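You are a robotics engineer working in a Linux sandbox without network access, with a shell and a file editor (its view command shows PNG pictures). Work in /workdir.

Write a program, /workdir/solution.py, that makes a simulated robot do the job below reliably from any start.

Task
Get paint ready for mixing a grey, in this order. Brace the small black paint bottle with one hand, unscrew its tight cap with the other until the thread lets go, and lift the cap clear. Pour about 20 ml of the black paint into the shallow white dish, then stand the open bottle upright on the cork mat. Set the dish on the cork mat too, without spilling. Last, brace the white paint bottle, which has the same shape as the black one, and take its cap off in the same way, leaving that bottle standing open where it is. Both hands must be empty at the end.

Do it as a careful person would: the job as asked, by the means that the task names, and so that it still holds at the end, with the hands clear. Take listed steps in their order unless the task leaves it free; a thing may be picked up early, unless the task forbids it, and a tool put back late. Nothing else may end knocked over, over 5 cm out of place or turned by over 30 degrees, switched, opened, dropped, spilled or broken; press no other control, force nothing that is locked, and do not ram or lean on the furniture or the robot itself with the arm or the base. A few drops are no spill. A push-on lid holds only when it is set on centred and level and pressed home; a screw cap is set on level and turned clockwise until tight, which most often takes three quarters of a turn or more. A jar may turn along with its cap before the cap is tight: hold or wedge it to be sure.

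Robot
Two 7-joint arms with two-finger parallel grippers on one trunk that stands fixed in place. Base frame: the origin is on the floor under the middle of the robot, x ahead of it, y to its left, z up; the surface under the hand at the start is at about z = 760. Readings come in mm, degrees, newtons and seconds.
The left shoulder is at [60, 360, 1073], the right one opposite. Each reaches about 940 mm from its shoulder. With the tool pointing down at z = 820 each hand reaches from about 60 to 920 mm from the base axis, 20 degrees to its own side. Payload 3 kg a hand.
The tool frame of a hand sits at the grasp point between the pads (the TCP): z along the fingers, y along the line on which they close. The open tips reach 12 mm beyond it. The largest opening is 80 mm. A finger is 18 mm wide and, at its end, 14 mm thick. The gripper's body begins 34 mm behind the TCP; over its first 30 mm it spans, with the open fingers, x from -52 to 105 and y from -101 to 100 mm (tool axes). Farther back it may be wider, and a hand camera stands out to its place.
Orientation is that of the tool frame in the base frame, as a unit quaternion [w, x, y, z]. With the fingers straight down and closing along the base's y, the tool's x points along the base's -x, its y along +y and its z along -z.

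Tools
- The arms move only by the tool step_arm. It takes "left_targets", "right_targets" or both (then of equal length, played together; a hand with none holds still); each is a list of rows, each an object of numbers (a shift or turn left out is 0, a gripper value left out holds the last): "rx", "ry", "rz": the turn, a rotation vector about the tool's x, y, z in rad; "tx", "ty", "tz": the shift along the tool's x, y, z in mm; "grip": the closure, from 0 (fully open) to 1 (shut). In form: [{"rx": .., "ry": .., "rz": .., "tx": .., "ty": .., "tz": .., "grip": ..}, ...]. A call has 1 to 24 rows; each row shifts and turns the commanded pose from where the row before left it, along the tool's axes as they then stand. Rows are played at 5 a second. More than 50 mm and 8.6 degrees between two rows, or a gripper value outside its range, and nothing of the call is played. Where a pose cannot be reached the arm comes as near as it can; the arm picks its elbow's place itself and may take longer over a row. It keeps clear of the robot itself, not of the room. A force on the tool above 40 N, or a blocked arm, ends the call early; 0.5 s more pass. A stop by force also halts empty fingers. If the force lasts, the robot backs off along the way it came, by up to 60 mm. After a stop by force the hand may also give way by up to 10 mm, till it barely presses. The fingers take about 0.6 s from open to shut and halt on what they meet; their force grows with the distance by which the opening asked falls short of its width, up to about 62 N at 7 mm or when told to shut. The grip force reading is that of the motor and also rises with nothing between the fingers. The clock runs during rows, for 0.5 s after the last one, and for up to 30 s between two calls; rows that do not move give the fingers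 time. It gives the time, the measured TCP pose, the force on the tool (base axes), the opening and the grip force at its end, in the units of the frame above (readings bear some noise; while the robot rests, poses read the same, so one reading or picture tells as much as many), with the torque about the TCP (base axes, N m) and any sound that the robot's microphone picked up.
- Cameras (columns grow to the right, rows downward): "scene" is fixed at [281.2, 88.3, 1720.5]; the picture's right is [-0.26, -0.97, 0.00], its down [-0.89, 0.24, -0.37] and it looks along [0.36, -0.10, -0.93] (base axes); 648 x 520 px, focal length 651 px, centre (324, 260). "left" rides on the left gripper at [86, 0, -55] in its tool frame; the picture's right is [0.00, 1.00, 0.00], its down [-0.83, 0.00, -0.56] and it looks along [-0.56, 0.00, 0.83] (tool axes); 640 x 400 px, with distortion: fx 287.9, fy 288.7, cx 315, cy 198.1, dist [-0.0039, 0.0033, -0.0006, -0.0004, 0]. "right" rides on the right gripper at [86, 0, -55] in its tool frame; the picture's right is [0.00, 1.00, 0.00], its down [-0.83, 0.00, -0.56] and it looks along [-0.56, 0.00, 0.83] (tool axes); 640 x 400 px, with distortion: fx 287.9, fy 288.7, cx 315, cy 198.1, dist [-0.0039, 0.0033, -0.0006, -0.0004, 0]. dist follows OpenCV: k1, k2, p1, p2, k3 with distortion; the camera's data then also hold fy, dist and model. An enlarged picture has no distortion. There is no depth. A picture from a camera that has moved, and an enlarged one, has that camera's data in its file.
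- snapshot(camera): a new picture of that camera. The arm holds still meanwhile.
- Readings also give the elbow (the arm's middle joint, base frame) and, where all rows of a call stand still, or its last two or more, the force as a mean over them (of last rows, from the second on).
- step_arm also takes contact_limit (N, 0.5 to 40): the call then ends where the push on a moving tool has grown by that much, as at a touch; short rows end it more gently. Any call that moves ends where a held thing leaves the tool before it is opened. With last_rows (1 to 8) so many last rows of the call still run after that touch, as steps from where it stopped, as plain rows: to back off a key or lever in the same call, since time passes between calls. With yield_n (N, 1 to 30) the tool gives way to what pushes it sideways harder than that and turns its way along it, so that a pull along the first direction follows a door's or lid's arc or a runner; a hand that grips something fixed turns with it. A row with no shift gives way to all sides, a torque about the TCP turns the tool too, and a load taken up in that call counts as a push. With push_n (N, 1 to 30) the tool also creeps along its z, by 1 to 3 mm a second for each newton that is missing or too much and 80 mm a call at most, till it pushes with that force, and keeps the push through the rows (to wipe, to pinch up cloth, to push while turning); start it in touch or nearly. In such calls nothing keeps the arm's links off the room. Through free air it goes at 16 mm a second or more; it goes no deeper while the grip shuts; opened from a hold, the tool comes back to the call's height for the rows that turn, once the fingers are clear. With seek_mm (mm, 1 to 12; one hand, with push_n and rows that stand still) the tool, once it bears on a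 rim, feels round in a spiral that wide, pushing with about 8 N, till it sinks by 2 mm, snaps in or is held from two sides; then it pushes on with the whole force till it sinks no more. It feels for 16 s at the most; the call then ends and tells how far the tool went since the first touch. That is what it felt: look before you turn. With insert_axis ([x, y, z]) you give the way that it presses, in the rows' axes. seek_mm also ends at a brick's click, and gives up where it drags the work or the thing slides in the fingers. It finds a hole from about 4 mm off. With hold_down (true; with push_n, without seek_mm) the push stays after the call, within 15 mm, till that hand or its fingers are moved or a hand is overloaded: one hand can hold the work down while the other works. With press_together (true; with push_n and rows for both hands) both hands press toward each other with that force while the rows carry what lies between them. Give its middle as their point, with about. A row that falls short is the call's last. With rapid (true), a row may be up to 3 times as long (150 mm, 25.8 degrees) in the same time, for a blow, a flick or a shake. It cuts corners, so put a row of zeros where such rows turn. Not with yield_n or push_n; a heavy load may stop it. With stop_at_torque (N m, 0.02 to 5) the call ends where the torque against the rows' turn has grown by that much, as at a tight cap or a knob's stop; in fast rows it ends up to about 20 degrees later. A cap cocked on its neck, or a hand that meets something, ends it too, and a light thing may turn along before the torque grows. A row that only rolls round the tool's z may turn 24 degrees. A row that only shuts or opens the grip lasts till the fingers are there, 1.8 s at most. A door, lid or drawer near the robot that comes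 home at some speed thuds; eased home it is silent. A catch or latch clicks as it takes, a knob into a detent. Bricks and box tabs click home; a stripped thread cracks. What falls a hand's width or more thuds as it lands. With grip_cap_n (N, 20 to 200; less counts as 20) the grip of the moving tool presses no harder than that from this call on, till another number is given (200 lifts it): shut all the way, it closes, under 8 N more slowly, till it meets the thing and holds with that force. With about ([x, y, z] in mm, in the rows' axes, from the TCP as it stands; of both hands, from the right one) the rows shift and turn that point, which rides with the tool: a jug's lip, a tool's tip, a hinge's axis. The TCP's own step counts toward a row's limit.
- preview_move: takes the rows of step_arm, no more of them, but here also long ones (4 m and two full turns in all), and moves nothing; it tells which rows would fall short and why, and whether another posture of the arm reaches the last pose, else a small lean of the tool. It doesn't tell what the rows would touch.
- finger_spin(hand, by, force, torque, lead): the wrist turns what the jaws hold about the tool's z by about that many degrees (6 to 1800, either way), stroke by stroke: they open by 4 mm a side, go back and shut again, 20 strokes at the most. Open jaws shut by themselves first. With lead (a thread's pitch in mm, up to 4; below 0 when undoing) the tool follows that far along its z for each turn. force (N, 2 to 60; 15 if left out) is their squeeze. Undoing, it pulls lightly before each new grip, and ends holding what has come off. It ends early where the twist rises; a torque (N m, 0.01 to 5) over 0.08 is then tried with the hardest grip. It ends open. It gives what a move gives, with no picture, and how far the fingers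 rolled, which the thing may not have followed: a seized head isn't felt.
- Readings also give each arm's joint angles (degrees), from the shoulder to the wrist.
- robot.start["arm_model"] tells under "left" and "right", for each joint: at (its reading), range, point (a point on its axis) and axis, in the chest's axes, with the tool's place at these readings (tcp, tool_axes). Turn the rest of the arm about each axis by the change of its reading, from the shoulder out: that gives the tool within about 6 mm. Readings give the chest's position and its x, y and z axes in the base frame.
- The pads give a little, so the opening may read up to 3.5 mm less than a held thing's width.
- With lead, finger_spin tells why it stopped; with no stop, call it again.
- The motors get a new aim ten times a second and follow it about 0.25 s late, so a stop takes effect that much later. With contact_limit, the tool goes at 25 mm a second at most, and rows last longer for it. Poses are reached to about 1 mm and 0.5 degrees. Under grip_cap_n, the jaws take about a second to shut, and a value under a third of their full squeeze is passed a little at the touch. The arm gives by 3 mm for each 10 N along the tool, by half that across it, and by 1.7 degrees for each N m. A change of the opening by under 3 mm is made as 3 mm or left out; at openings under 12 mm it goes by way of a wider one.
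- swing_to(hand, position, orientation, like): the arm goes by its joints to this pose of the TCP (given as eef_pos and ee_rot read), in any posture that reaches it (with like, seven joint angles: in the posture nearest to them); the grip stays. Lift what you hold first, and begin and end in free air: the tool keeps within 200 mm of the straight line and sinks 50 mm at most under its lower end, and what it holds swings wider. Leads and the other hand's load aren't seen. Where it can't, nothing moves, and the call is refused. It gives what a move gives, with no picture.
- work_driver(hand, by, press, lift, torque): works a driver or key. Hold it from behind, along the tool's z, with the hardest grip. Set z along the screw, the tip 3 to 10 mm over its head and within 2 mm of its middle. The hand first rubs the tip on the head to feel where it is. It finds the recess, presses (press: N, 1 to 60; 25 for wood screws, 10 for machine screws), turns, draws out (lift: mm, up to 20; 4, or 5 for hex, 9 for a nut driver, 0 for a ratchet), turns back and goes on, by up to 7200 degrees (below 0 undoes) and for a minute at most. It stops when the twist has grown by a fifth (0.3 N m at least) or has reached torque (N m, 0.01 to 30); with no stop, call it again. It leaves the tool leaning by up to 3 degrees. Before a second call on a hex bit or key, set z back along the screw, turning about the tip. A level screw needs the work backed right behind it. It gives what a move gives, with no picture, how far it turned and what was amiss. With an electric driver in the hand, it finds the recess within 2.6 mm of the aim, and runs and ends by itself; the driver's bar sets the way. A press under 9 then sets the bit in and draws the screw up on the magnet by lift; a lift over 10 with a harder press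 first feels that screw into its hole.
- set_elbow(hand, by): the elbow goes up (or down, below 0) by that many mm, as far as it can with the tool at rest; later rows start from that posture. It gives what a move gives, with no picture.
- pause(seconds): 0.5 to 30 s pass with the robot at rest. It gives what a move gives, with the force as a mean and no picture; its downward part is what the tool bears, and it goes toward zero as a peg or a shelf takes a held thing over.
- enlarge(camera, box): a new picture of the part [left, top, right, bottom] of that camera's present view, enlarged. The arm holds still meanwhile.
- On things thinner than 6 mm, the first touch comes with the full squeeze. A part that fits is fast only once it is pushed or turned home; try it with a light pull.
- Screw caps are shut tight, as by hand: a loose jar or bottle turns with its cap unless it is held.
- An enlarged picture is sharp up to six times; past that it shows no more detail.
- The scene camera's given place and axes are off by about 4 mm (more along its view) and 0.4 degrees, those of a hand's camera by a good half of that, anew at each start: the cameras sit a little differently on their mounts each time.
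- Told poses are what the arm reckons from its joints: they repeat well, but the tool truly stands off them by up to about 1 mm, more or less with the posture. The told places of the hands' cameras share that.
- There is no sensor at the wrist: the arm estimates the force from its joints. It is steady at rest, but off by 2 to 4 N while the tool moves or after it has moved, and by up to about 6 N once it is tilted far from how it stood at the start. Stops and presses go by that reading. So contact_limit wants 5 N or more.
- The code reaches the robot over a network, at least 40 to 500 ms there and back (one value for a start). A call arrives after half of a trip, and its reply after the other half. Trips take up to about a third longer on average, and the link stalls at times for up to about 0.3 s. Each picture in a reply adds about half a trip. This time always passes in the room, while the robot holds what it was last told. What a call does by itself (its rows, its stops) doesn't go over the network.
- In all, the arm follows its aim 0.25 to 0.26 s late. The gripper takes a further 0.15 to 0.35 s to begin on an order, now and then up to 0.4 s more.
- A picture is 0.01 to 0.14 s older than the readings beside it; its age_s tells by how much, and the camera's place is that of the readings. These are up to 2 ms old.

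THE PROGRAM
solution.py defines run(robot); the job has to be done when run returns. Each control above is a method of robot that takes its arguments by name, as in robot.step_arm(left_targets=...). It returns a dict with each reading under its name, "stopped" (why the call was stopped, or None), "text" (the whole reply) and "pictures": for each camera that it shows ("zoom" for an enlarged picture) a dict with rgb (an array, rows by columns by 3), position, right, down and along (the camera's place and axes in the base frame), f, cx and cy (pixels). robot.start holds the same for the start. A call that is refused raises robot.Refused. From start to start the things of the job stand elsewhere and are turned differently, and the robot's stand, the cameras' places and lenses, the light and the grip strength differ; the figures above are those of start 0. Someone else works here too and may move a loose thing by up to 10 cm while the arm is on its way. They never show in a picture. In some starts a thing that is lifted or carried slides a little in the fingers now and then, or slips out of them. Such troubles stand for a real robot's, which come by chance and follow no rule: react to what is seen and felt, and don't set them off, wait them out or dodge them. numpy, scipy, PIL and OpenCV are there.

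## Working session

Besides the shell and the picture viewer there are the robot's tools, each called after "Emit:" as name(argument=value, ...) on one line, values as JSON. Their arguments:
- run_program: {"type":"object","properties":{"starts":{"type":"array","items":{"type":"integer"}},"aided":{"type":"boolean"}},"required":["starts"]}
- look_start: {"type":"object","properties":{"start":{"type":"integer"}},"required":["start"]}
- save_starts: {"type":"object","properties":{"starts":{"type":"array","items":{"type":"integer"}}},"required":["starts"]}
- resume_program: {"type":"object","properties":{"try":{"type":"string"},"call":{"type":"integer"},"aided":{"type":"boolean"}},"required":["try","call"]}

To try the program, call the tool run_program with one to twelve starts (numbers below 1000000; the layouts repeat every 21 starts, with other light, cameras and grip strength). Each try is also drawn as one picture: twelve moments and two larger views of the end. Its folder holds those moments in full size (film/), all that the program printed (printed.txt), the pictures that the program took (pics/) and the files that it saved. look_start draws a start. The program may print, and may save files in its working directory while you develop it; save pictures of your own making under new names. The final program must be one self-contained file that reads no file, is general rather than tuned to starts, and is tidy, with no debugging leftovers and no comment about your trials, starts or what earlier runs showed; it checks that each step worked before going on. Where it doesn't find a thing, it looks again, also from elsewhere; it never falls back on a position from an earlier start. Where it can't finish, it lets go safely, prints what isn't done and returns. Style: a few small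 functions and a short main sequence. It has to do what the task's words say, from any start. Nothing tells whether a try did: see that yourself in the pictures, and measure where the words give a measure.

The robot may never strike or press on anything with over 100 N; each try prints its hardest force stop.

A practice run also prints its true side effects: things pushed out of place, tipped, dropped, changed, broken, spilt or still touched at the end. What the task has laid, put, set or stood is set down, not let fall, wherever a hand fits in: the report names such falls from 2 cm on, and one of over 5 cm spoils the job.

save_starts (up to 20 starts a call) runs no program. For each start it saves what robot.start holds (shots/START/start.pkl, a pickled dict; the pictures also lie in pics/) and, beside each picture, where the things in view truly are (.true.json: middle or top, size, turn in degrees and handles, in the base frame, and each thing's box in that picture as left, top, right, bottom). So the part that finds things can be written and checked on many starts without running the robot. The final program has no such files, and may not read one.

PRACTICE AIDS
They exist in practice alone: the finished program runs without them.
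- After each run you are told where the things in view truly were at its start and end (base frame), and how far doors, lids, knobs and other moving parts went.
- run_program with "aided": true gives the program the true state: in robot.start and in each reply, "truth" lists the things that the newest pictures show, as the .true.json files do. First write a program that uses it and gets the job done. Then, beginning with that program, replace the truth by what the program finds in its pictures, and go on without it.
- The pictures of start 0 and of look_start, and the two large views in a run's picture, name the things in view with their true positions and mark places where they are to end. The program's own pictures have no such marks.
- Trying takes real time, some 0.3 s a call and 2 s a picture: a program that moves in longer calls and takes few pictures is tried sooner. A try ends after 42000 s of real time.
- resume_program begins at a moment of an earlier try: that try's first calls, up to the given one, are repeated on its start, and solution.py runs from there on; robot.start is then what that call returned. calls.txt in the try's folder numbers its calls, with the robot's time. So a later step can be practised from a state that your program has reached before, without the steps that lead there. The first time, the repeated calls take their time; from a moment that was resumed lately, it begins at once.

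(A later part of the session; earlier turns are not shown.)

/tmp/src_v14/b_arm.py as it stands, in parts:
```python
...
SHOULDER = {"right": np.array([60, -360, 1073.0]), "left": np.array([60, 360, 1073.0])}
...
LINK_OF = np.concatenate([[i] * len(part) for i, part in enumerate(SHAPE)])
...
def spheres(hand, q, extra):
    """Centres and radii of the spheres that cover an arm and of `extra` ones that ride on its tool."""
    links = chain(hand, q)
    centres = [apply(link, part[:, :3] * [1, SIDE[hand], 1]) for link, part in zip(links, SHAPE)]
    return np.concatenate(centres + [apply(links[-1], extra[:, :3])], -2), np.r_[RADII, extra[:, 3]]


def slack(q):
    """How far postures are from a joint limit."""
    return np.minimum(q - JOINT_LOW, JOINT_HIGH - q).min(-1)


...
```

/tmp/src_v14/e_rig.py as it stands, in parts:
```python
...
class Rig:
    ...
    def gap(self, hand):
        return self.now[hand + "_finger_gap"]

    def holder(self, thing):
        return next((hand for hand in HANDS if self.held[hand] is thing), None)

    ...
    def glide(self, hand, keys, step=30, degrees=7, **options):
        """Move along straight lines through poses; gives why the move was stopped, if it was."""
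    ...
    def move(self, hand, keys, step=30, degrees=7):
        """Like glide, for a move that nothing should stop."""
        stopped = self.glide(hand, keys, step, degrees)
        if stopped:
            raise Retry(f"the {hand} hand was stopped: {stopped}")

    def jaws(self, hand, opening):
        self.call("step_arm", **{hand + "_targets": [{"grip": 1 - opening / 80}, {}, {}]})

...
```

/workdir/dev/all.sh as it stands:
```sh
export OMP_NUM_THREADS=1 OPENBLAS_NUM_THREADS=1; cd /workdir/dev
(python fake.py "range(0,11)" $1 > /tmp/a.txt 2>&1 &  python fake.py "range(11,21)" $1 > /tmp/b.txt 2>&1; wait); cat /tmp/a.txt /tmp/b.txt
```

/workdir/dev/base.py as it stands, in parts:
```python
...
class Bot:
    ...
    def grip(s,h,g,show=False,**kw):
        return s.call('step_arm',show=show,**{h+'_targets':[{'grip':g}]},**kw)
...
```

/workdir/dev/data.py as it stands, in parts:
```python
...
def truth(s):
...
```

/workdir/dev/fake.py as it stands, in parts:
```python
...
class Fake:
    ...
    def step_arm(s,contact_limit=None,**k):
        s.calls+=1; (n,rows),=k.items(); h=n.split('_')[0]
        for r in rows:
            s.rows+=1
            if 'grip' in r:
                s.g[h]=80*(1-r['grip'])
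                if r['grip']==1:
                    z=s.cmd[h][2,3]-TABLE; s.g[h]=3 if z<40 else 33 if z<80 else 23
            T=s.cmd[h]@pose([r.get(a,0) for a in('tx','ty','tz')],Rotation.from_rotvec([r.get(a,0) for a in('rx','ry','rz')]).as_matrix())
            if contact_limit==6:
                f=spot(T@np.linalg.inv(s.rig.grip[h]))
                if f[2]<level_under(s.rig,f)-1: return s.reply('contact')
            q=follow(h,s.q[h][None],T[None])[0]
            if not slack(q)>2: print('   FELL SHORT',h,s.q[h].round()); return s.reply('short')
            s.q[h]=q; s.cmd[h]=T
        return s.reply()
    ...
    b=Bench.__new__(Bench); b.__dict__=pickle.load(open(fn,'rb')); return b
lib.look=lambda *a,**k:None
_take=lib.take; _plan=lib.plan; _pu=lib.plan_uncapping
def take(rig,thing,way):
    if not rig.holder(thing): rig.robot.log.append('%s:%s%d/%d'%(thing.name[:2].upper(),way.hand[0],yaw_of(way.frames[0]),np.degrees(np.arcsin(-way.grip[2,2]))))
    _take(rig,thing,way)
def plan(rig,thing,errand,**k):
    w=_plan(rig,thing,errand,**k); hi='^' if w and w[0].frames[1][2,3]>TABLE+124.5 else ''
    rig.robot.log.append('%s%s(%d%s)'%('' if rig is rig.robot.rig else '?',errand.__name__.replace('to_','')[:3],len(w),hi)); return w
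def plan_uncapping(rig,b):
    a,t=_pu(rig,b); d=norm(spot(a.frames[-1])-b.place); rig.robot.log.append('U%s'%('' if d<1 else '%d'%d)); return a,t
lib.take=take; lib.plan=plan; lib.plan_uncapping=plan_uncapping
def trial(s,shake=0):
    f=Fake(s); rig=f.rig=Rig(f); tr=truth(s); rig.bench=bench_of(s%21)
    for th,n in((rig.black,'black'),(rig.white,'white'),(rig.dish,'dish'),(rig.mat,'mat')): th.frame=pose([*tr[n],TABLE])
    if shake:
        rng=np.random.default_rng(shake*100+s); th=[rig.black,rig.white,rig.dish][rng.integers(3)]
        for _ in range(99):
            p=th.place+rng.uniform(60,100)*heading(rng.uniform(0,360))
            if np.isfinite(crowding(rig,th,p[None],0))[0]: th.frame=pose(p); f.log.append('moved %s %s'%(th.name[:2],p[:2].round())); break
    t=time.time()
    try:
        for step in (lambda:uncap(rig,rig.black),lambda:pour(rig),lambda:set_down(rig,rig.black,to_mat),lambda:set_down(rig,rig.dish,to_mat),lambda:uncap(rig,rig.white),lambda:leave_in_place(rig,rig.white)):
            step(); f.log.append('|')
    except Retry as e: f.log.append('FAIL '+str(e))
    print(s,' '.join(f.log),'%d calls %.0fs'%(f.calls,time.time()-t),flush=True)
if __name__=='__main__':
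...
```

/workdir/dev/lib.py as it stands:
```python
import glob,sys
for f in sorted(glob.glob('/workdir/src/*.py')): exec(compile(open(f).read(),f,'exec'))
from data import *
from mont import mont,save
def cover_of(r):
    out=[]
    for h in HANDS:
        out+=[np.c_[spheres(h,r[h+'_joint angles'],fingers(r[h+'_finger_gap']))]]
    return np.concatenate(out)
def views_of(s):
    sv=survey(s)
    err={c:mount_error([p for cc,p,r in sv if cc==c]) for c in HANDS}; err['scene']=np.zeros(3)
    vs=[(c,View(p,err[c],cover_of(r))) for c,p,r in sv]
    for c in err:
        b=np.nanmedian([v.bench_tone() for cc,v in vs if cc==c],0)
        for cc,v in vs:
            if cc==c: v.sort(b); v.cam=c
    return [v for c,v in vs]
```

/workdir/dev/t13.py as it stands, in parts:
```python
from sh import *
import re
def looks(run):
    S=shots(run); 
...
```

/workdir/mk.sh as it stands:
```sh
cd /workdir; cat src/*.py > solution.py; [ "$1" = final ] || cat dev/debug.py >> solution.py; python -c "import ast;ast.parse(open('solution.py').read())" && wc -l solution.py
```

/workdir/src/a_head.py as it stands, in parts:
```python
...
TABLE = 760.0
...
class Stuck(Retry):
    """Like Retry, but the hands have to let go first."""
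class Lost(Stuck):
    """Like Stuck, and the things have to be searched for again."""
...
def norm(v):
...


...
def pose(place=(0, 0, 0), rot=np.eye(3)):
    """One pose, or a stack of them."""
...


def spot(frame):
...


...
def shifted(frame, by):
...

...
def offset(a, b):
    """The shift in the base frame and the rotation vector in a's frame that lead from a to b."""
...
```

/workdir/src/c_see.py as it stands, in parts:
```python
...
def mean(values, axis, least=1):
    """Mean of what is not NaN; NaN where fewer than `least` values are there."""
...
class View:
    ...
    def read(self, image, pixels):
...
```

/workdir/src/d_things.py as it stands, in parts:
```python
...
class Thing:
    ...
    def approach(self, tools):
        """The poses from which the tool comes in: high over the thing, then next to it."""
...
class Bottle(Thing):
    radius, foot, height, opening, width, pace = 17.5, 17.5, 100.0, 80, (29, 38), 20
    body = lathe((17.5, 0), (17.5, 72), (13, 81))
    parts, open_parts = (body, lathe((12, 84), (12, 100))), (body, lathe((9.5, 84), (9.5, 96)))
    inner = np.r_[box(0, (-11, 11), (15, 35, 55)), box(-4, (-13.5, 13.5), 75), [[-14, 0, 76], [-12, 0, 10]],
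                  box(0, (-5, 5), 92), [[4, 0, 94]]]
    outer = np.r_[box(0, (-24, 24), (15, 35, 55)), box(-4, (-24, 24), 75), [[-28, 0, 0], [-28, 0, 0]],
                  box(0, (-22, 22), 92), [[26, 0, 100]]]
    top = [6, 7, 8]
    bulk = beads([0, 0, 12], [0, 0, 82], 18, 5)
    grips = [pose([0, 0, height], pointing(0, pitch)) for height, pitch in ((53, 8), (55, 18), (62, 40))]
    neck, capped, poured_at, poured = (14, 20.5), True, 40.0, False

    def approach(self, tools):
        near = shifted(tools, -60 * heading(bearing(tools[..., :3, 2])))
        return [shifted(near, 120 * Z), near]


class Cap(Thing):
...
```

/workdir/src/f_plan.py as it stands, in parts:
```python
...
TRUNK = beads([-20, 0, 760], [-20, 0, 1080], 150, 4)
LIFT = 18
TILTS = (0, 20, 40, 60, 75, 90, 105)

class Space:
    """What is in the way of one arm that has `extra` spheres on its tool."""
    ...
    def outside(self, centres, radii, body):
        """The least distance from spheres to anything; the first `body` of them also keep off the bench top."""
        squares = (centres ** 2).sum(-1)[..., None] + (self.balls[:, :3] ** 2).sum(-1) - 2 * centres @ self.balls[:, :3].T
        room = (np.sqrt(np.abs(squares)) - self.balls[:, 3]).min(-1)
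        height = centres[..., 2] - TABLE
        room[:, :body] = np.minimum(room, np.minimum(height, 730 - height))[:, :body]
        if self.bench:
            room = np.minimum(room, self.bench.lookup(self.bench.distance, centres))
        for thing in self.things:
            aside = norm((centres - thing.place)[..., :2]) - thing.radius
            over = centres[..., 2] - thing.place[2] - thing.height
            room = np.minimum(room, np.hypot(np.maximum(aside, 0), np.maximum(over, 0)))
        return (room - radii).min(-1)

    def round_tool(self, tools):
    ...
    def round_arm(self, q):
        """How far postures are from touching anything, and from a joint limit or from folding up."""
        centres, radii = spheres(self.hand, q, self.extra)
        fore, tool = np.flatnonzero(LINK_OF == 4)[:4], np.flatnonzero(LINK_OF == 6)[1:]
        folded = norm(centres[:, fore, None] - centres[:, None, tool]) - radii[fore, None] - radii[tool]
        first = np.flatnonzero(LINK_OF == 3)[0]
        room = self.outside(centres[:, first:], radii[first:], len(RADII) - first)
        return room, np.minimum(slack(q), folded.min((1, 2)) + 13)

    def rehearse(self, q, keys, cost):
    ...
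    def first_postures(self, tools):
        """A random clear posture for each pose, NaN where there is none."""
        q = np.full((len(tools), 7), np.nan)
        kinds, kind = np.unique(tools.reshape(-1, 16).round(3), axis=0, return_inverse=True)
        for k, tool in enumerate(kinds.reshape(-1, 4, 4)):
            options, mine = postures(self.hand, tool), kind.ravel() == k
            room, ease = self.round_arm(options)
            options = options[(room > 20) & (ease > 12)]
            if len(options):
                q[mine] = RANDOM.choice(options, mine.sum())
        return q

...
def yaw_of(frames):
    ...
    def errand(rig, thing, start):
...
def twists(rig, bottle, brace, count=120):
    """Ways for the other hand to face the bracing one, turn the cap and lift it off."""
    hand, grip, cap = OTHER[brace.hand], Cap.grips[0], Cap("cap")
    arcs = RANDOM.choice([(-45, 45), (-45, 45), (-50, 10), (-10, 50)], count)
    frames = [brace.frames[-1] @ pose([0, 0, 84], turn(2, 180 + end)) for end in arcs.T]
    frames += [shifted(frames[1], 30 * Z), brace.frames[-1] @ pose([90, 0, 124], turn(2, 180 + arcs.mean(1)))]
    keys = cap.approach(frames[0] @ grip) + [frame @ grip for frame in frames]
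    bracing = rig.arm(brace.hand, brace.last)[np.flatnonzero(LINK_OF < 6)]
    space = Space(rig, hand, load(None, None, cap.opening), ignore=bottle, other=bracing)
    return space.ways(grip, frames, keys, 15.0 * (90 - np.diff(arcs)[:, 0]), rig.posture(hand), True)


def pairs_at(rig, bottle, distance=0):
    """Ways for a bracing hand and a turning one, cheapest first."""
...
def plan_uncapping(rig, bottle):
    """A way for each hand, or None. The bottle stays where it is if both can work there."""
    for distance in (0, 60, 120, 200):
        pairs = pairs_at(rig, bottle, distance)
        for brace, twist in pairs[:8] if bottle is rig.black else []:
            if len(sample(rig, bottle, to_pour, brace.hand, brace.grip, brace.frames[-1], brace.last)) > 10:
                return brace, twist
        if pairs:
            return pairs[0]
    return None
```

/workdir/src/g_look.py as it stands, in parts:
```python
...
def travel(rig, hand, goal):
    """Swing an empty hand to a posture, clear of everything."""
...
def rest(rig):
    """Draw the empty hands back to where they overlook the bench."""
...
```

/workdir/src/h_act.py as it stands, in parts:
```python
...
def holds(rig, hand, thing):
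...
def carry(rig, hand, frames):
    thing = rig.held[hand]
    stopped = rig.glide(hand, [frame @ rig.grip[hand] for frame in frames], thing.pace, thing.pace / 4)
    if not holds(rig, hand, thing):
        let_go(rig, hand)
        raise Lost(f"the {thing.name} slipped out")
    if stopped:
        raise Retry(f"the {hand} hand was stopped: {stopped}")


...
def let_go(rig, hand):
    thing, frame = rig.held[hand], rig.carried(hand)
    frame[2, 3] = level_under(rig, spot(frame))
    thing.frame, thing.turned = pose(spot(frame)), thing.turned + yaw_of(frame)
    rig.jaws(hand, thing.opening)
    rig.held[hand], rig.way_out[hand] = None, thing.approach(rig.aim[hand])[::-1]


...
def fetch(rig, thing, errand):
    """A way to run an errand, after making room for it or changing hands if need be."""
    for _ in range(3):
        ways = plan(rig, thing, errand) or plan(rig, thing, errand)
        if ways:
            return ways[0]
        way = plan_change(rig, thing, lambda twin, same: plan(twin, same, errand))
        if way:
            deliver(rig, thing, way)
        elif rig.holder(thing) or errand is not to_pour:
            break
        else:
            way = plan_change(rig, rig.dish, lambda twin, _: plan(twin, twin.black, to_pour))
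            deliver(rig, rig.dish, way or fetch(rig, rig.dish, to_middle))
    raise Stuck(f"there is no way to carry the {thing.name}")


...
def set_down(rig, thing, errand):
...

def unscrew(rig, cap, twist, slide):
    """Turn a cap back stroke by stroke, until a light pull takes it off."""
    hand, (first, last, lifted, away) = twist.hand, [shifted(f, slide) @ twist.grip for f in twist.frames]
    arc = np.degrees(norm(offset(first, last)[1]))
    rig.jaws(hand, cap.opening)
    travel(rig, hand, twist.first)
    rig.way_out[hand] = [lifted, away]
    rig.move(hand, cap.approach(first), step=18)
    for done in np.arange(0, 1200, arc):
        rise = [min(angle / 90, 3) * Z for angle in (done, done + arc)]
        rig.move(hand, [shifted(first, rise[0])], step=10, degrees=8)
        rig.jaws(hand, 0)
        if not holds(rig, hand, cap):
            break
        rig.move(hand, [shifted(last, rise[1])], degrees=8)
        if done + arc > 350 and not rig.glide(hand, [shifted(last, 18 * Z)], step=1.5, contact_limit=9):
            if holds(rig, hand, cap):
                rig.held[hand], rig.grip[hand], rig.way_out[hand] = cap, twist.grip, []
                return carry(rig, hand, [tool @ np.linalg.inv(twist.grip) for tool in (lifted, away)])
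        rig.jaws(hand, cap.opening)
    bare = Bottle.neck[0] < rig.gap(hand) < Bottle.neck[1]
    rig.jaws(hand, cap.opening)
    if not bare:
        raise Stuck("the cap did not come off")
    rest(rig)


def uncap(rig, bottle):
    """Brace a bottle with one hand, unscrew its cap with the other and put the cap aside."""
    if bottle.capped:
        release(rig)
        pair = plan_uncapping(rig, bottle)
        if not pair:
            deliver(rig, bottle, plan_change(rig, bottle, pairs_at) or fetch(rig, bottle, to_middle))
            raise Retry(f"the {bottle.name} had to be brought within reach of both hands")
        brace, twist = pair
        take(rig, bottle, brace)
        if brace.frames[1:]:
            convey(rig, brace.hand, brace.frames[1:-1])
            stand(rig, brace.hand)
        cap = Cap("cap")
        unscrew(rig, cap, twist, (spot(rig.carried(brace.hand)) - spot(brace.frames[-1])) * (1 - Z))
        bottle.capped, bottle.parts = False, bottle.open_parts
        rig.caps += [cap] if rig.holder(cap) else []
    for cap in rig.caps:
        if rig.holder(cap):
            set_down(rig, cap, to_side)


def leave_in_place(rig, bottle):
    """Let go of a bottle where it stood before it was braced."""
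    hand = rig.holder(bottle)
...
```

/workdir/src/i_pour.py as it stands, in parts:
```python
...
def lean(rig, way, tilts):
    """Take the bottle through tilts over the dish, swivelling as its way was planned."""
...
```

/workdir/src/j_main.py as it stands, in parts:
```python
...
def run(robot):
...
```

```bash
cd /workdir; python - <<'E'
s=open('src/h_act.py').read()
a=s.index('def unscrew('); b=s.index('def uncap(')
s=s[:a]+'''def twist_off(rig, hand, cap, first, last):
    """Turn a cap back stroke by stroke, until a light pull takes it off. Gives whether it is in the hand."""
    arc = np.degrees(norm(offset(first, last)[1]))
    for done in np.arange(0, 1200, arc):
        rise = [min(angle / 90, 3) * Z for angle in (done, done + arc)]
        rig.move(hand, [shifted(first, rise[0])], step=10, degrees=8)
        rig.jaws(hand, 0)
        if Bottle.neck[0] < rig.gap(hand) < Bottle.neck[1]:
            return False
        if not holds(rig, hand, cap):
            break
        rig.move(hand, [shifted(last, rise[1])], degrees=8)
        if done + arc > 350:
            if not rig.glide(hand, [shifted(last, 18 * Z)], step=1.5, contact_limit=9) and holds(rig, hand, cap):
                return True
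        rig.jaws(hand, cap.opening)
    raise Stuck("the cap did not come off")


def unscrew(rig, twist, slide):
    """Take the cap off the braced bottle and lift it clear."""
    hand, cap, frames = twist.hand, Cap("cap"), [shifted(frame, slide) for frame in twist.frames]
    tools = [frame @ twist.grip for frame in frames]
    rig.jaws(hand, cap.opening)
    travel(rig, hand, twist.first)
    rig.way_out[hand] = tools[2:]
    try:
        rig.move(hand, cap.approach(tools[0]), step=18)
        if twist_off(rig, hand, cap, *tools[:2]):
            rig.held[hand], rig.grip[hand], rig.way_out[hand] = cap, twist.grip, []
    finally:
        if not rig.held[hand]:
            rig.jaws(hand, cap.opening)
    if rig.held[hand]:
        rig.caps.append(cap)
        carry(rig, hand, frames[2:])


'''+s[b:]
s=s.replace('''        cap = Cap("cap")
        unscrew(rig, cap, twist, (spot''','''        unscrew(rig, twist, (spot''').replace('''        rig.caps += [cap] if rig.holder(cap) else []
''','')
s=s.replace('''            set_down(rig, cap, to_side)


def leave''','''            set_down(rig, cap, to_side)
    rest(rig)


def leave''')
s=s.replace('''    thing.frame, thing.turned = pose(spot(frame)), thing.turned + yaw_of(frame)
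''','''    thing.frame, thing.turned = pose(spot(frame)), thing.turned + yaw_of(frame)
''')
s=s.replace('''        let_go(rig, hand)
        raise Lost(f"the {thing.name} slipped out")''','''        let_go(rig, hand)
        rig.caps = [cap for cap in rig.caps if cap is not thing]
        raise Lost(f"the {thing.name} slipped out")''')
open('src/h_act.py','w').write(s)
s=open('dev/fake.py').read()
a=s.index('lib.look='); b=s.index('def trial')
s=s[:a]+'''lib.look=lambda *a,**k:None
lib.survey=lambda *a,**k:None
lib.check_grip=lambda *a,**k:None
def gauge(rig,way,tilt,wait=0):
    lean(rig,way,[tilt]); rig.top=max(getattr(rig,'top',0),tilt); return max(0,2.2*(rig.top-88))
lib.gauge=gauge
_take=lib.take; _plan=lib.plan; _pu=lib.plan_uncapping; _rec=lib.recover; _route=Space.route
def take(rig,thing,way):
    if not rig.holder(thing): rig.robot.log.append('%s:%s%d/%d'%(thing.name[:2].upper(),way.hand[0],yaw_of(way.frames[0]),np.degrees(np.arcsin(-way.grip[2,2]))))
    _take(rig,thing,way)
def plan(rig,thing,errand,**k):
    w=_plan(rig,thing,errand,**k); hi='^' if w and w[0].frames[1][2,3]>TABLE+124.5 else ''
    rig.robot.log.append('%s%s(%d%s)'%('' if rig is rig.robot.rig else '?',errand.__name__.replace('to_','')[:3],len(w),hi)); return w
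def plan_uncapping(rig,b):
    o=_pu(rig,b); d=norm(spot(o[0].frames[-1])-b.place) if o else -1; rig.robot.log.append('U%s'%('' if 0<=d<1 else '%d'%d)); return o
ROOM=[]
def route(self,a,b):
    p=_route(self,a,b); ROOM.append(min(self.round_arm(np.linspace(x,y,200))[0].min() for x,y in zip(p,p[1:]))); return p
Space.route=route
lib.take=take; lib.plan=plan; lib.plan_uncapping=plan_uncapping
'''+s[b:]
a=s.index('    try:\n        for step'); b=s.index("    print(s,' '")
s=s[:a]+'''    ROOM.clear(); lib.Rig=lambda robot:rig; lib.print=lambda *a:f.log.append('<'+' '.join(a)+'>'); lib.run(f); f.log.append('room %.0f'%min(ROOM))
'''+s[b:]
open('dev/fake.py','w').write(s)
E
bash mk.sh; time bash dev/all.sh
```

```text
1341 solution.py
0 U-1 mid(27) BL:r0/40 <Planning anew: the black bottle had to be brought within reach of both hands> U BL:l50/7 sid(241) pou(360) mat(67) mat(69) DI:r90/62 U WH:l0/7 sid(208) room -20 133 calls 14s
   FELL SHORT left [ -29.   52.   63.  130.  -91.   20. -148.]
1 U BL:r70/7 sid(277) pou(26) mat(78) mat(25) DI:l0/62 U WH:r140/7 <Planning anew: the left hand was stopped: short> U WH:l50/7 sid(219) room -20 150 calls 12s
2 U56 BL:l-59/7 sid(250) pou(2) mat(0) mat(0) mid(83) ?mat(62) mat(69) BL:l59/40 mat(74) DI:l10/62 U WH:l0/7 sid(22) room -20 134 calls 14s
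3 U BL:l-120/7 sid(188) pou(2^) mat(7) mat(60) DI:r-59/62 U WH:l-10/7 sid(195) room -20 114 calls 10s
   FELL SHORT left [ -32.   49.   64.  138.  -76.   15. -179.]
   FELL SHORT left [ -28.   44.   61.  138.  -81.   11. -165.]
   FELL SHORT left [ -28.   44.   61.  138.  -81.   11. -165.]
   FELL SHORT left [ -28.   44.   61.  138.  -81.   11. -165.]
   FELL SHORT left [ -28.   44.   61.  138.  -81.   11. -165.]
   FELL SHORT left [ -28.   44.   61.  138.  -81.   11. -165.]
   FELL SHORT left [ -28.   44.   61.  138.  -81.   11. -165.]
   FELL SHORT left [ -28.   44.   61.  138.  -81.   11. -165.]
   FELL SHORT left [ -28.   44.   61.  138.  -81.   11. -165.]
   FELL SHORT left [ -28.   44.   61.  138.  -81.   11. -165.]
   FELL SHORT left [ -28.   44.   61.  138.  -81.   11. -165.]
   FELL SHORT left [ -28.   44.   61.  138.  -81.   11. -165.]
   FELL SHORT left [ -28.   44.   61.  138.  -81.   11. -165.]
   FELL SHORT left [ -28.   44.   61.  138.  -81.   11. -165.]
   FELL SHORT left [ -28.   44.   61.  138.  -81.   11. -165.]
   FELL SHORT left [ -28.   44.   61.  138.  -81.   11. -165.]
   FELL SHORT left [ -28.   44.   61.  138.  -81.   11. -165.]
   FELL SHORT left [ -28.   44.   61.  138.  -81.   11. -165.]
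   FELL SHORT left [ -28.   44.   61.  138.  -81.   11. -165.]
4 U BL:l-120/7 sid(21) pou(38) mat(3^) mat(42) DI:r-10/62 U WH:r140/7 <Planning anew: the left hand was stopped: short> <Planning anew: the left hand was stopped: short> <Planning anew: the left hand was stopped: short> <Planning anew: the left hand was stopped: short> <Planning anew: the left hand was stopped: short> <Planning anew: the left hand was stopped: short> <Planning anew: the left hand was stopped: short> <Planning anew: the left hand was stopped: short> <Planning anew: the left hand was stopped: short> <Planning anew: the left hand was stopped: short> <Planning anew: the left hand was stopped: short> <Planning anew: the left hand was stopped: short> <Planning anew: the left hand was stopped: short> <Planning anew: the left hand was stopped: short> <Planning anew: the left hand was stopped: short> <Planning anew: the left hand was stopped: short> <Planning anew: the left hand was stopped: short> <Planning anew: the left hand was stopped: short> <Could not draw back: the left hand was stopped: short> <Not done: uncap the white bottle; leave the white bottle standing> room -20 103 calls 8s
5 U BL:l-10/7 sid(116) pou(40) mat(67) mat(54) DI:r40/62 U WH:l10/7 sid(254) room -20 111 calls 14s
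6 U271 BL:l-50/7 sid(366) pou(0) pou(0) mid(92) ?pou(101) pou(121) BL:r-19/17 mat(39) mat(96) DI:l-10/62 U WH:l0/7 sid(158) room -23 128 calls 25s
7 U BL:l-130/7 sid(208) pou(22) mat(2^) mat(172) DI:l29/62 U WH:l-10/7 sid(522) room -20 118 calls 11s
8 U BL:l-90/7 sid(345) pou(30) mat(2^) mat(228) DI:r-10/62 U187 WH:r40/7 sid(267) hom(515) room -20 130 calls 13s
9 U BL:r0/7 sid(397) pou(134) mat(36) mat(106) DI:l29/62 U181 WH:r59/7 sid(499) hom(528) room -20 119 calls 12s
10 U69 BL:l20/7 sid(6) pou(0) pou(1^) mat(43) mat(268) DI:l29/62 U WH:l0/7 sid(9) room -20 128 calls 11s
   FELL SHORT left [ 33.  21.  29. 130. 107.  -5.  61.]
   FELL SHORT left [ 33.  21.  29. 130. 107.  -5.  61.]
   FELL SHORT left [ 33.  21.  29. 130. 107.  -5.  61.]
   FELL SHORT left [ 33.  21.  29. 130. 107.  -5.  61.]
   FELL SHORT left [ 33.  21.  29. 130. 107.  -5.  61.]
   FELL SHORT left [ 33.  21.  29. 130. 107.  -5.  61.]
   FELL SHORT left [ 33.  21.  29. 130. 107.  -5.  61.]
   FELL SHORT left [ 33.  21.  29. 130. 107.  -5.  61.]
   FELL SHORT left [ 33.  21.  29. 130. 107.  -5.  61.]
   FELL SHORT left [ 33.  21.  29. 130. 107.  -5.  61.]
   FELL SHORT left [ 33.  21.  29. 130. 107.  -5.  61.]
   FELL SHORT left [ 33.  21.  29. 130. 107.  -5.  61.]
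   FELL SHORT left [ 33.  21.  29. 130. 107.  -5.  61.]
   FELL SHORT left [ 33.  21.  29. 130. 107.  -5.  61.]
   FELL SHORT left [ 33.  21.  29. 130. 107.  -5.  61.]
   FELL SHORT left [ 33.  21.  29. 130. 107.  -5.  61.]
   FELL SHORT left [ 33.  21.  29. 130. 107.  -5.  61.]
   FELL SHORT left [ 33.  21.  29. 130. 107.  -5.  61.]
11 U BL:r90/7 sid(409) pou(0) pou(0) mid(321) ?pou(7) pou(6) BL:r140/17 mat(115) mat(137) DI:r-19/62 U WH:r119/7 <Planning anew: the left hand was stopped: short> U WH:r119/7 <Planning anew: the left hand was stopped: short> U WH:r119/7 <Planning anew: the left hand was stopped: short> U WH:r119/7 <Planning anew: the left hand was stopped: short> U WH:r119/7 <Planning anew: the left hand was stopped: short> U WH:r119/7 <Planning anew: the left hand was stopped: short> U WH:r119/7 <Planning anew: the left hand was stopped: short> U WH:r119/7 <Planning anew: the left hand was stopped: short> U WH:r119/7 <Planning anew: the left hand was stopped: short> U WH:r119/7 <Planning anew: the left hand was stopped: short> U WH:r119/7 <Planning anew: the left hand was stopped: short> U WH:r119/7 <Planning anew: the left hand was stopped: short> U WH:r119/7 <Planning anew: the left hand was stopped: short> U WH:r119/7 <Planning anew: the left hand was stopped: short> U WH:r119/7 <Planning anew: the left hand was stopped: short> U WH:r119/7 <Planning anew: the left hand was stopped: short> U WH:r119/7 <Planning anew: the left hand was stopped: short> U WH:r119/7 <Planning anew: the left hand was stopped: short> <Not done: uncap the white bottle> room -20 526 calls 45s
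12 U BL:r70/7 sid(499) pou(29^) mat(233) mat(124) DI:r-10/62 U WH:l0/7 sid(507) room -20 107 calls 10s
13 U66 BL:l-50/7 sid(135) pou(0) pou(0) mid(116) ?pou(0) ?pou(1^) ?pou(0) ?pou(0) ?pou(1^) ?pou(0) ?pou(1^) ?pou(0) <Planning anew: there is no way to carry the black bottle> pou(0) pou(1^) BL:r0/17 mat(2^) mat(44) DI:l10/62 U WH:l10/7 sid(396) room -20 132 calls 37s
14 U BL:r20/7 sid(422) pou(220) mat(46) mat(182) DI:r-10/62 U WH:l0/7 sid(475) room -20 103 calls 13s
15 U BL:r-19/7 sid(102) pou(0) pou(0) mid(248) ?pou(118) pou(114) BL:l20/17 mat(49) mat(55) DI:r50/62 U WH:l-19/7 sid(470) room -20 121 calls 25s
16 U BL:r-40/7 sid(109) pou(118) mat(56) mat(71) DI:l40/62 U WH:l-19/7 sid(16) room -20 121 calls 10s
17 U67 BL:l-100/7 sid(519) pou(8) mat(3^) mat(168) DI:l29/62 U WH:l-19/7 sid(261) room -20 120 calls 12s
18 U86 BL:l-59/7 sid(114) pou(0) pou(0) mid(187) ?pou(0) ?pou(0) ?pou(0) ?pou(0) ?pou(0) ?pou(0) ?pou(0) ?pou(0) <Planning anew: there is no way to carry the black bottle> pou(0) pou(0) mid(205) ?pou(0) ?pou(0) ?pou(0) ?pou(0) ?pou(0) ?pou(0) ?pou(0) ?pou(1^) mid(37) ?pou(0) ?pou(0) ?pou(0) ?pou(0) ?pou(0) ?pou(4^) DI:l-120/62 pou(1^) BL:l-80/7 mat(0) mat(1^) mat(21^) DI:r-19/62 U WH:l10/7 sid(256) room -20 140 calls 82s
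19 U BL:r0/7 sid(170) pou(89) mat(0) mat(0) mid(52) ?mat(45) mat(40) BL:r20/40 mat(21) DI:r-50/62 U WH:l-10/7 sid(331) room -20 118 calls 21s
20 U BL:r20/7 sid(380) pou(352) mat(0) mat(0) mid(304) ?mat(14^) mat(14) BL:l80/40 mat(62) DI:l0/62 U WH:l-69/7 sid(511) room -20 121 calls 27s
real	4m41.026s
user	6m33.325s
sys	0m19.813s
```

```bash
cd /workdir/dev; export OMP_NUM_THREADS=1; cat > t17.py <<'E'
from fake import *
_r=Space.route
def route(self,a,b):
    p=_r(self,a,b); room,ease=self.round_arm(np.array([a,b]))
    c,r=spheres(self.hand,a if room[0]<room[1] else b,self.extra)
    k=np.argmin([self.outside(c[None,i:i+1],r[i:i+1],1)[0] if i>=7 else 99 for i in range(len(r))])
    print(self.hand,a.round(),b.round(),room.round(),ease.round(),round(ROOM[-1]),len(p),k,c[k].round()); return p
Space.route=route
trial(int(sys.argv[1]))
E
python t17.py 4 2>&1 | head -24 | cut -c1-220
```

```text
left [ -2. -11. -17. 123.  19.  91. -26.] [ -6.  26.  -6. 121.  41. 109.  19.] [-20.  80.] [37. 39.] -20 2 9 [ 188.  427. 1438.]
right [ -2. -11. -17. 123.  19.  91. -26.] [ 24.  33.  52. 102. -65.  60. -80.] [-20.   4.] [37. 58.] -20 4 9 [ 188. -427. 1438.]
right [  -1.   23.   31.  128.  -73.    7. -118.] [ -2. -11. -17. 123.  19.  91. -26.] [ 66. -20.] [32. 37.] -20 2 9 [ 188. -427. 1438.]
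left [ 15.  31.  17. 112. 149.  44.  11.] [ -2. -11. -17. 123.  19.  91. -26.] [ 47. -20.] [15. 37.] -20 4 9 [ 188.  427. 1438.]
right [ -2. -11. -17. 123.  19.  91. -26.] [  29.   46.   42.   84.  -47.   86. -119.] [-20.  73.] [37. 53.] -20 2 9 [ 188. -427. 1438.]
right [ -11.   31.   44.  114.  -67.   33. -194.] [ -2. -11. -17. 123.  19.  91. -26.] [ 58. -20.] [15. 37.] -20 4 9 [ 188. -427. 1438.]
right [ -2. -11. -17. 123.  19.  91. -26.] [  6.  31.   9. 114.  53. 100.  31.] [-20.  80.] [37. 46.] -20 2 9 [ 188. -427. 1438.]
left [ -2. -11. -17. 123.  19.  91. -26.] [ -55.   52.   94.  144.  -57.   32. -191.] [-20.  57.] [37. 16.] -20 4 9 [ 188.  427. 1438.]
   FELL SHORT left [ -32.   49.   64.  138.  -76.   15. -179.]
   FELL SHORT left [ -28.   44.   61.  138.  -81.   11. -165.]
   FELL SHORT left [ -28.   44.   61.  138.  -81.   11. -165.]
   FELL SHORT left [ -28.   44.   61.  138.  -81.   11. -165.]
   FELL SHORT left [ -28.   44.   61.  138.  -81.   11. -165.]
   FELL SHORT left [ -28.   44.   61.  138.  -81.   11. -165.]
   FELL SHORT left [ -28.   44.   61.  138.  -81.   11. -165.]
   FELL SHORT left [ -28.   44.   61.  138.  -81.   11. -165.]
   FELL SHORT left [ -28.   44.   61.  138.  -81.   11. -165.]
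   FELL SHORT left [ -28.   44.   61.  138.  -81.   11. -165.]
   FELL SHORT left [ -28.   44.   61.  138.  -81.   11. -165.]
   FELL SHORT left [ -28.   44.   61.  138.  -81.   11. -165.]
   FELL SHORT left [ -28.   44.   61.  138.  -81.   11. -165.]
   FELL SHORT left [ -28.   44.   61.  138.  -81.   11. -165.]
   FELL SHORT left [ -28.   44.   61.  138.  -81.   11. -165.]
   FELL SHORT left [ -28.   44.   61.  138.  -81.   11. -165.]
```

```bash
cd /workdir; python - <<'E'
def sub(path, old, new):
    s=open('src/'+path).read(); assert s.count(old)==1,(path,old,s.count(old)); open('src/'+path,'w').write(s.replace(old,new))
sub('f_plan.py','''        height = centres[..., 2] - TABLE
        room[:, :body] = np.minimum(room, np.minimum(height, 730 - height))[:, :body]
''','''        room[:, :body] = np.minimum(room, centres[..., 2] - TABLE)[:, :body]
''')
sub('f_plan.py','''and from a joint limit or from folding up."""''','''and from a joint limit, folding up or rising too high."""''')
sub('f_plan.py','''        return room, np.minimum(slack(q), folded.min((1, 2)) + 13)
''','''        return room, np.min([slack(q), folded.min((1, 2)) + 10, CEILING - (centres[..., 2] + radii).max(1)], 0)
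''')
sub('f_plan.py','LIFT = 18\n','LIFT, CEILING = 18, TABLE + 775\n')
sub('f_plan.py','(ease > 12)]','(ease > 15)]')
sub('f_plan.py','''    keys = cap.approach(frames[0] @ grip) + [frame @ grip for frame in frames]
''','''    keys = cap.approach(frames[0] @ grip) + [frame @ grip for frame in frames[:2] + frames]
''')
sub('f_plan.py','''        pairs = pairs_at(rig, bottle, distance)
''','''        pairs = pairs_at(rig, bottle, distance)[bottle.tries // 2:]
''')
sub('d_things.py','''    neck, capped, poured_at, poured = (14, 20.5), True, 40.0, False
''','''    neck, capped, tries, poured_at, poured = (14, 20.5), True, 0, 40.0, False
''')
sub('h_act.py','''        cap = None
''' if False else '''        unscrew(rig, twist, (spot''','''        bottle.tries += 1
        unscrew(rig, twist, (spot''')
E
cd dev; export OMP_NUM_THREADS=1; cat > t18.py <<'E'
from fake import *
_w=Space.ways
def ways(self,grip,frames,keys,cost,now,fresh,most=600):
    o=_w(self,grip,frames,keys,cost,now,fresh,most)
    if len(o)<int(sys.argv[2]) and len(cost)>1000 and len(frames)>1 and CUR[0]:
        reach=[(norm(spot(t)-SHOULDER[self.hand])<915) for t in keys]; fit=[self.round_tool(t)>6 for t in keys]
        al=np.all(reach,0)&np.all(fit,0)&np.isfinite(cost)
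        if fresh and al.sum()<1: return o
        print('  ',self.hand[0],'p%.0f'%np.degrees(np.arcsin(-grip[2,2])),'fresh' if fresh else 'held',CUR[0],'reach %d'%np.all(reach,0).sum(),'fit',' '.join('%d'%(100*f.mean()) for f in fit),'all',al.sum(),'->',len(o))
    return o
Space.ways=ways; CUR=[None]; _p=lib.plan
def plan(rig,thing,errand):
    CUR[0]=errand.__name__ if rig is rig.robot.rig else None; o=_p(rig,thing,errand); CUR[0]=None; return o
lib.plan=plan
for s in eval(sys.argv[1]): print({k:np.round(v).tolist() for k,v in truth(s).items()}); trial(s)
E
python t18.py "[13,7,17,10]" 8 2>&1 | cut -c1-200
```

```text
{'black': [665.0, 210.0], 'white': [501.0, -84.0], 'dish': [591.0, -269.0], 'mat': [795.0, -135.0]}
   l p8 held to_pour reach 2718 fit 100 100 53 58 52 80 100 100 100 100 100 all 469 -> 0
   l p8 held to_pour reach 2725 fit 100 100 51 59 52 81 100 100 100 100 100 all 421 -> 0
   r p8 fresh to_pour reach 2980 fit 78 51 75 90 48 82 78 91 100 100 100 100 100 all 304 -> 0
   r p18 fresh to_pour reach 2974 fit 83 52 88 90 49 82 79 100 100 100 100 100 100 all 473 -> 1
   l p8 fresh to_pour reach 2151 fit 78 51 75 90 48 81 77 91 100 100 100 100 100 all 238 -> 0
   l p18 fresh to_pour reach 2108 fit 83 51 89 91 51 80 77 100 100 100 100 100 100 all 314 -> 0
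   r p18 held to_mat reach 2946 fit 100 100 65 10 9 14 18 all 226 -> 3
   l p63 fresh to_mat reach 919 fit 100 92 100 100 62 10 5 12 40 all 108 -> 7
13 U69 BL:l-59/7 sid(259) pou(0) pou(0) mid(113) ?pou(1^) ?pou(1^) ?pou(1^) ?pou(0) ?pou(0) ?pou(0) ?pou(0) ?pou(1^) <Planning anew: there is no way to carry the black bottle> pou(1^) BL:r-30/17 mat(3
{'black': [429.0, 310.0], 'white': [456.0, -262.0], 'dish': [467.0, -35.0], 'mat': [745.0, -85.0]}
   l p8 held to_mat reach 2572 fit 100 100 40 9 8 12 16 all 132 -> 3
   r p63 fresh to_mat reach 2973 fit 100 100 100 100 65 9 3 10 44 all 86 -> 3
7 U BL:l-109/7 sid(335) pou(19) mat(3) mat(156) DI:l20/62 U WH:l-10/7 sid(460) room -3 126 calls 22s
{'black': [605.0, 358.0], 'white': [527.0, -367.0], 'dish': [508.0, -48.0], 'mat': [745.0, -85.0]}
   l p8 held to_pour reach 2997 fit 100 100 70 83 80 100 100 100 100 100 100 all 1691 -> 6
   l p8 held to_mat reach 2668 fit 100 100 32 12 11 16 23 all 164 -> 2
   r p63 fresh to_mat reach 2972 fit 100 96 100 100 57 9 3 10 41 all 83 -> 3
17 U80 BL:l-100/7 sid(483) pou(6) mat(2^) mat(141) DI:l40/62 U WH:l-19/7 sid(257) room 23 119 calls 24s
{'black': [600.0, -24.0], 'white': [577.0, -242.0], 'dish': [454.0, 27.0], 'mat': [695.0, -35.0]}
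   r p8 held to_mat reach 2963 fit 100 100 54 10 8 9 21 all 71 -> 0
   r p8 held to_mat reach 2971 fit 100 100 54 9 8 8 21 all 72 -> 2
10 U50 BL:r50/7 sid(293) pou(86) mat(0) mat(2^) mat(420) DI:r-19/62 U WH:l0/7 sid(20) room 31 124 calls 25s
```

```bash
cd /workdir; python - <<'E'
def sub(path, old, new):
    s=open('src/'+path).read(); assert s.count(old)==1,(path,old,s.count(old)); open('src/'+path,'w').write(s.replace(old,new))
sub('h_act.py','''        ways = plan(rig, thing, errand) or plan(rig, thing, errand)
        if ways:
            return ways[0]
''','''        ways = []
        for _ in range(6):
            ways += plan(rig, thing, errand) if len(ways) < 30 else []
        if ways:
            return min(ways, key=lambda way: way.cost)
''')
s=open('dev/fake.py').read()
s=s.replace("for x,y in zip(p,p[1:]))); return p","for x,y in zip(p,p[1:])))\n    if ROOM[-1]<12: LOG[0].append('[%s %s]'%(self.hand[0],self.round_arm(np.array([a,b]))[0].round()))\n    return p").replace("ROOM=[]","ROOM=[];LOG=[0]").replace("ROOM.clear();","ROOM.clear(); LOG[0]=f.log;")
s=s.replace("    rig.robot.log.append('%s%s(%d%s)'%(","    rig.robot.log.append('%s%s(%d%s)'%(").replace("    print(s,' '.join(f.log),","    import re\n    print(s,re.sub(r' (\\??\\w+)\\(([^ ]*)\\)((?: \\1\\([^ ]*\\))+)',lambda m:' '+m[1]+'('+m[2]+m[3].replace(' '+m[1]+'(',',').replace(')','')+')',' '.join(f.log).replace('?','_')),")
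s=s.replace("print('   FELL SHORT',h,s.q[h].round()); return","s.log.append('SHORT%s'%s.q[h].round()); return")
open('dev/fake.py','w').write(s)
E
time bash dev/all.sh | cut -c1-330
```

```text
Still running in the background as job /tmp/bash_jobs.1000/262b53f4231b (pid 5896).
```

```bash
cat /tmp/bash_jobs.1000/262b53f4231b/stdout
```

```text
0 U277 BL:r20/7 sid(145) pou(87) mat(40,50) DI:r-19/62 U WH:l20/7 sid(71) room 14 121 calls 17s
1 U BL:r90/7 sid(393) pou(0,0,0,0,0,0) mid(154) _pou(7) pou(4,1^,2,2,4,8) BL:r130/17 mat(105,44) DI:l20/62 U WH:l50/7 sid(236) room 26 140 calls 65s
2 U69 BL:l-50/7 sid(385) pou(0,0,0,0,0,0) mid(141) _pou(14) pou(17,10,12) BL:r-50/17 mat(41,158) DI:l40/62 U WH:l-10/7 sid(25,30) room 27 145 calls 63s
3 U BL:l-120/7 sid(212) pou(0,0,0,0,0,0) mid(20) _pou(3,0,1,2,14) pou(19,22) BL:l80/17 mat(11,18,17,43) DI:r-69/62 U WH:l-10/7 sid(190) room 45 131 calls 95s
4 U BL:l-109/7 [r [161.  -9.]] sid(42) pou(110) mat(1^,0,0,0,0,0,34) DI:r-19/62 U74 WH:r119/7 sid(372) hom(465) room -9 125 calls 20s
5 U BL:l29/7 sid(11,14,11) pou(154) mat(68,59) DI:r50/62 U WH:l10/7 sid(226) room 48 119 calls 29s
6 U190 BL:l-30/7 sid(423) pou(0,0,1^,0,0,0) mat(4,3,2,6,9,5,114) DI:l29/62 U WH:l0/7 sid(118) room 29 120 calls 45s
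7 U BL:l-109/7 [r [199.  -3.]] sid(316) pou(22,29) mat(1^,1,2,2^,2^,4,160) DI:l29/62 U WH:l-10/7 sid(455) room -3 124 calls 33s
8 U BL:l-90/7 sid(376) pou(26,31) mat(1^,1^,4^,2^,3^,5^,213) DI:l20/62 U253 WH:r40/7 sid(360) hom(396) room 33 121 calls 33s
9 U BL:r0/7 sid(423) pou(134) mat(41,122) DI:l10/62 U166 WH:r59/7 sid(477) hom(532) room 34 120 calls 27s
10 U68 BL:l40/7 sid(3,10,5,7,3,7) pou(11,10,15) mat(53,20^,20^) DI:r-50/62 U WH:l0/7 sid(10,7,8,6) room 25 118 calls 28s
11 U BL:r90/7 sid(392) pou(0,0,0,0,0,0) mid(311) _pou(6) pou(9,2^,6,4,6,10) BL:r130/17 mat(109,137) DI:r-10/62 U WH:r140/7 SHORT[ 46.  21.  15. 126. 122.  -6.  56.] <Planning anew: the left hand was stopped: short> U WH:r140/7 SHORT[ 46.  21.  15. 126. 122.  -6.  56.] <Planning anew: the left hand was stopped: short> U WH:r150/7
12 U BL:r70/7 sid(495) pou(35^) mat(200,196) DI:r-10/62 U WH:l20/7 sid(400) room 26 105 calls 23s
13 U64 BL:l-30/7 sid(151) pou(0,0,0,0,0,0) mid(245) _pou(0,2^,3^,2,0,3^,0,0) <Planning anew: there is no way to carry the black bottle> pou(1^,1^,0,0,0,0) BL:r90/17 mat(103,95) DI:l0/62 U WH:l20/7 sid(347) room 29 129 calls 92s
14 U BL:r20/7 sid(442) pou(195) mat(34,151) DI:r40/62 U WH:l10/7 sid(462) room 51 105 calls 25s
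15 U BL:r-19/7 sid(97) pou(0,0,0,0,0,0) mid(235) _pou(131) pou(134) BL:l50/17 mat(48,78) DI:r70/62 U WH:l-19/7 sid(464) room 16 120 calls 57s
16 U BL:r-40/7 sid(84) pou(109) mat(67,117) DI:r-19/62 U WH:l-19/7 sid(13,17) room 16 124 calls 22s
17 U67 BL:l-100/7 [r [185. -11.]] sid(500) pou(0,0,0,0,0,0) mid(31) _pou(89) pou(59) BL:r-40/17 mat(50,107) DI:l10/62 U WH:l-19/7 sid(250) room -11 131 calls 52s
18 U66 BL:l-69/7 sid(163) pou(0,0,0,0,0,0) mid(167) _pou(0,0,0,0,0,0,0,0) <Planning anew: there is no way to carry the black bottle> pou(0,0,0,0,0,0) mid(191) _pou(0,0,0,0,0,0,0,0) mid(36) _pou(2,0,0,0,0,0,1) mid(32) DI:r150/62 pou(4,2,2,2,5,3) BL:r-50/7 mat(0,0,0,0,0,0) mid(81) _mat(16^) mat(12^,12^,21^) BL:r-50/40 mat(12,19) D
19 U BL:r0/7 sid(145) pou(84) mat(0,0,0,0,0,0) mid(51) _mat(70) mat(77) BL:r70/40 mat(19,25) DI:r-40/62 U WH:l-10/7 sid(322) room 31 128 calls 32s
20 U BL:r20/7 sid(402) pou(371) mat(0,0,0,0,0,0) mid(326) _mat(14) mat(10^,9^,14) BL:l59/40 mat(75) DI:l10/62 U WH:l-69/7 sid(520) room 38 119 calls 40s
```

```bash
cd /workdir; grep -A42 "plan_uncapping white" runs/014_start11/log.txt | grep -E "step_arm l (8|1[0-9]|[4-7]) |plan_unc" | cut -c1-200 | head -14; cd dev; export OMP_NUM_THREADS=1; cat > t17.py <<'E'
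from fake import *
_r=Space.route
def route(self,a,b):
    p=_r(self,a,b); room,ease=self.round_arm(np.array([a,b]))
    if room.min()<12:
        c,r=spheres(self.hand,a if room[0]<room[1] else b,self.extra)
        D=norm(c[:,None]-self.balls[:,:3])-r[:,None]-self.balls[:,3]; D[:7]=99; i,j=np.unravel_index(D.argmin(),D.shape)
        print(self.hand,b.round(),room.round(),D.min().round(),i,j,np.r_[LINK_OF,[7]*20][[i,j]],c[i].round(),r[i],self.balls[j].round()); raise SystemExit
    return p
Space.route=route
trial(int(sys.argv[1]))
E
for s in 4 7 17; do python t17.py $s 2>&1 | cut -c1-220; done
```

```text
[203 343s] plan_uncapping white bottle ('right pitch 8 cost 993 [[382.0, -62.0, 760.0, 120.0]]', 'left pitch 60 cost 1607 [[382.0, -62.0, 844.0, -105.0], [382.0, -62.0, 844.0, -15.0], [382.0, -62.0, 8
[221 366s]    step_arm l 6   [388.6, -42.0, 896.4] F [-0.1, -0.4, 0.3] gap 38.5 q [34.0, 10.0, 15.0, 139.0, 58.0, 26.0, 71.0]  
[222 368s]    step_arm l 5   [383.0, -63.9, 857.9] F [0.8, 0.8, 1.5] gap 38.5 q [35.0, 17.0, 17.0, 135.0, 63.0, 22.0, 67.0]  
[224 373s]    step_arm l 12   [382.5, -63.1, 858.9] F [-1.0, 1.5, 0.4] gap 22.5 q [87.0, 33.0, -23.0, 113.0, 146.0, -22.0, 85.0]  
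[226 378s]    step_arm l 12   [382.4, -63.0, 858.8] F [0.2, 0.4, 0.8] gap 38.5 q [51.0, 16.0, 1.0, 135.0, 68.0, 25.0, 65.0]  
[228 383s]    step_arm l 12   [382.3, -62.6, 859.8] F [-1.3, -0.1, -0.8] gap 22.7 q [87.0, 33.0, -23.0, 113.0, 147.0, -22.0, 84.0]  
[230 388s]    step_arm l 12   [382.6, -62.2, 859.8] F [-0.6, 0.3, -0.1] gap 37.6 q [49.0, 16.0, 3.0, 135.0, 68.0, 25.0, 65.0]  
[232 393s]    step_arm l 12   [381.9, -62.7, 860.7] F [-1.7, -1.2, 0.8] gap 22.3 q [88.0, 33.0, -25.0, 113.0, 149.0, -21.0, 82.0]  
[234 398s]    step_arm l 12   [382.5, -61.6, 860.8] F [0.1, -0.1, -0.5] gap 38.3 q [47.0, 16.0, 5.0, 135.0, 67.0, 25.0, 65.0]  
[236 403s]    step_arm l 12   [381.6, -62.3, 861.0] F [-2.4, 1.3, -0.2] gap 22.7 q [89.0, 33.0, -25.0, 113.0, 149.0, -21.0, 82.0]  
[237 406s]    step_arm l 10 {'contact_limit': 9}  [382.8, -62.5, 875.9] F [0.5, -0.8, 0.7] gap 22.7 q [88.0, 31.0, -24.0, 113.0, 148.0, -23.0, 81.0]  
[239 412s]    step_arm l 10   [485.1, 31.1, 792.0] F [-1.1, -0.3, 1.3] gap 22.7 q [68.0, 31.0, -25.0, 128.0, 114.0, 18.0, 62.0]  
[240 415s]    step_arm l 13 {'contact_limit': 6}  [484.6, 30.7, 775.7] F [-0.6, 1.4, 1.2] gap 22.7 q [69.0, 34.0, -26.0, 127.0, 117.0, 20.0, 60.0] stopped in row 11 (left hand): the force on the tool 
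[242 419s]    step_arm l 8   [472.4, 50.3, 904.1] F [0.1, 0.1, 0.2] gap 37.4 q [68.0, 9.0, -24.0, 141.0, 83.0, 10.0, 88.0]  
right [ 38.  28.  34. 101. -55.  57. -80.] [161.  -4.] -4.0 17 8 [5 3] [ 252.  246. 1203.] 52.0 [ 325.  321. 1268.   75.]
7 U BL:l-130/7 sid(223) pou(18,27) mat(0,4,1,2^,5,6,179) DI:l20/62 U WH:l-10/7 sid(352) room 25 122 calls 26s
17 U132 BL:l-100/7 sid(478) pou(14,9,15) mat(4^,4^,2^,2^,3^,0,151) DI:l29/62 U WH:l-19/7 sid(298) room 26 120 calls 27s
```

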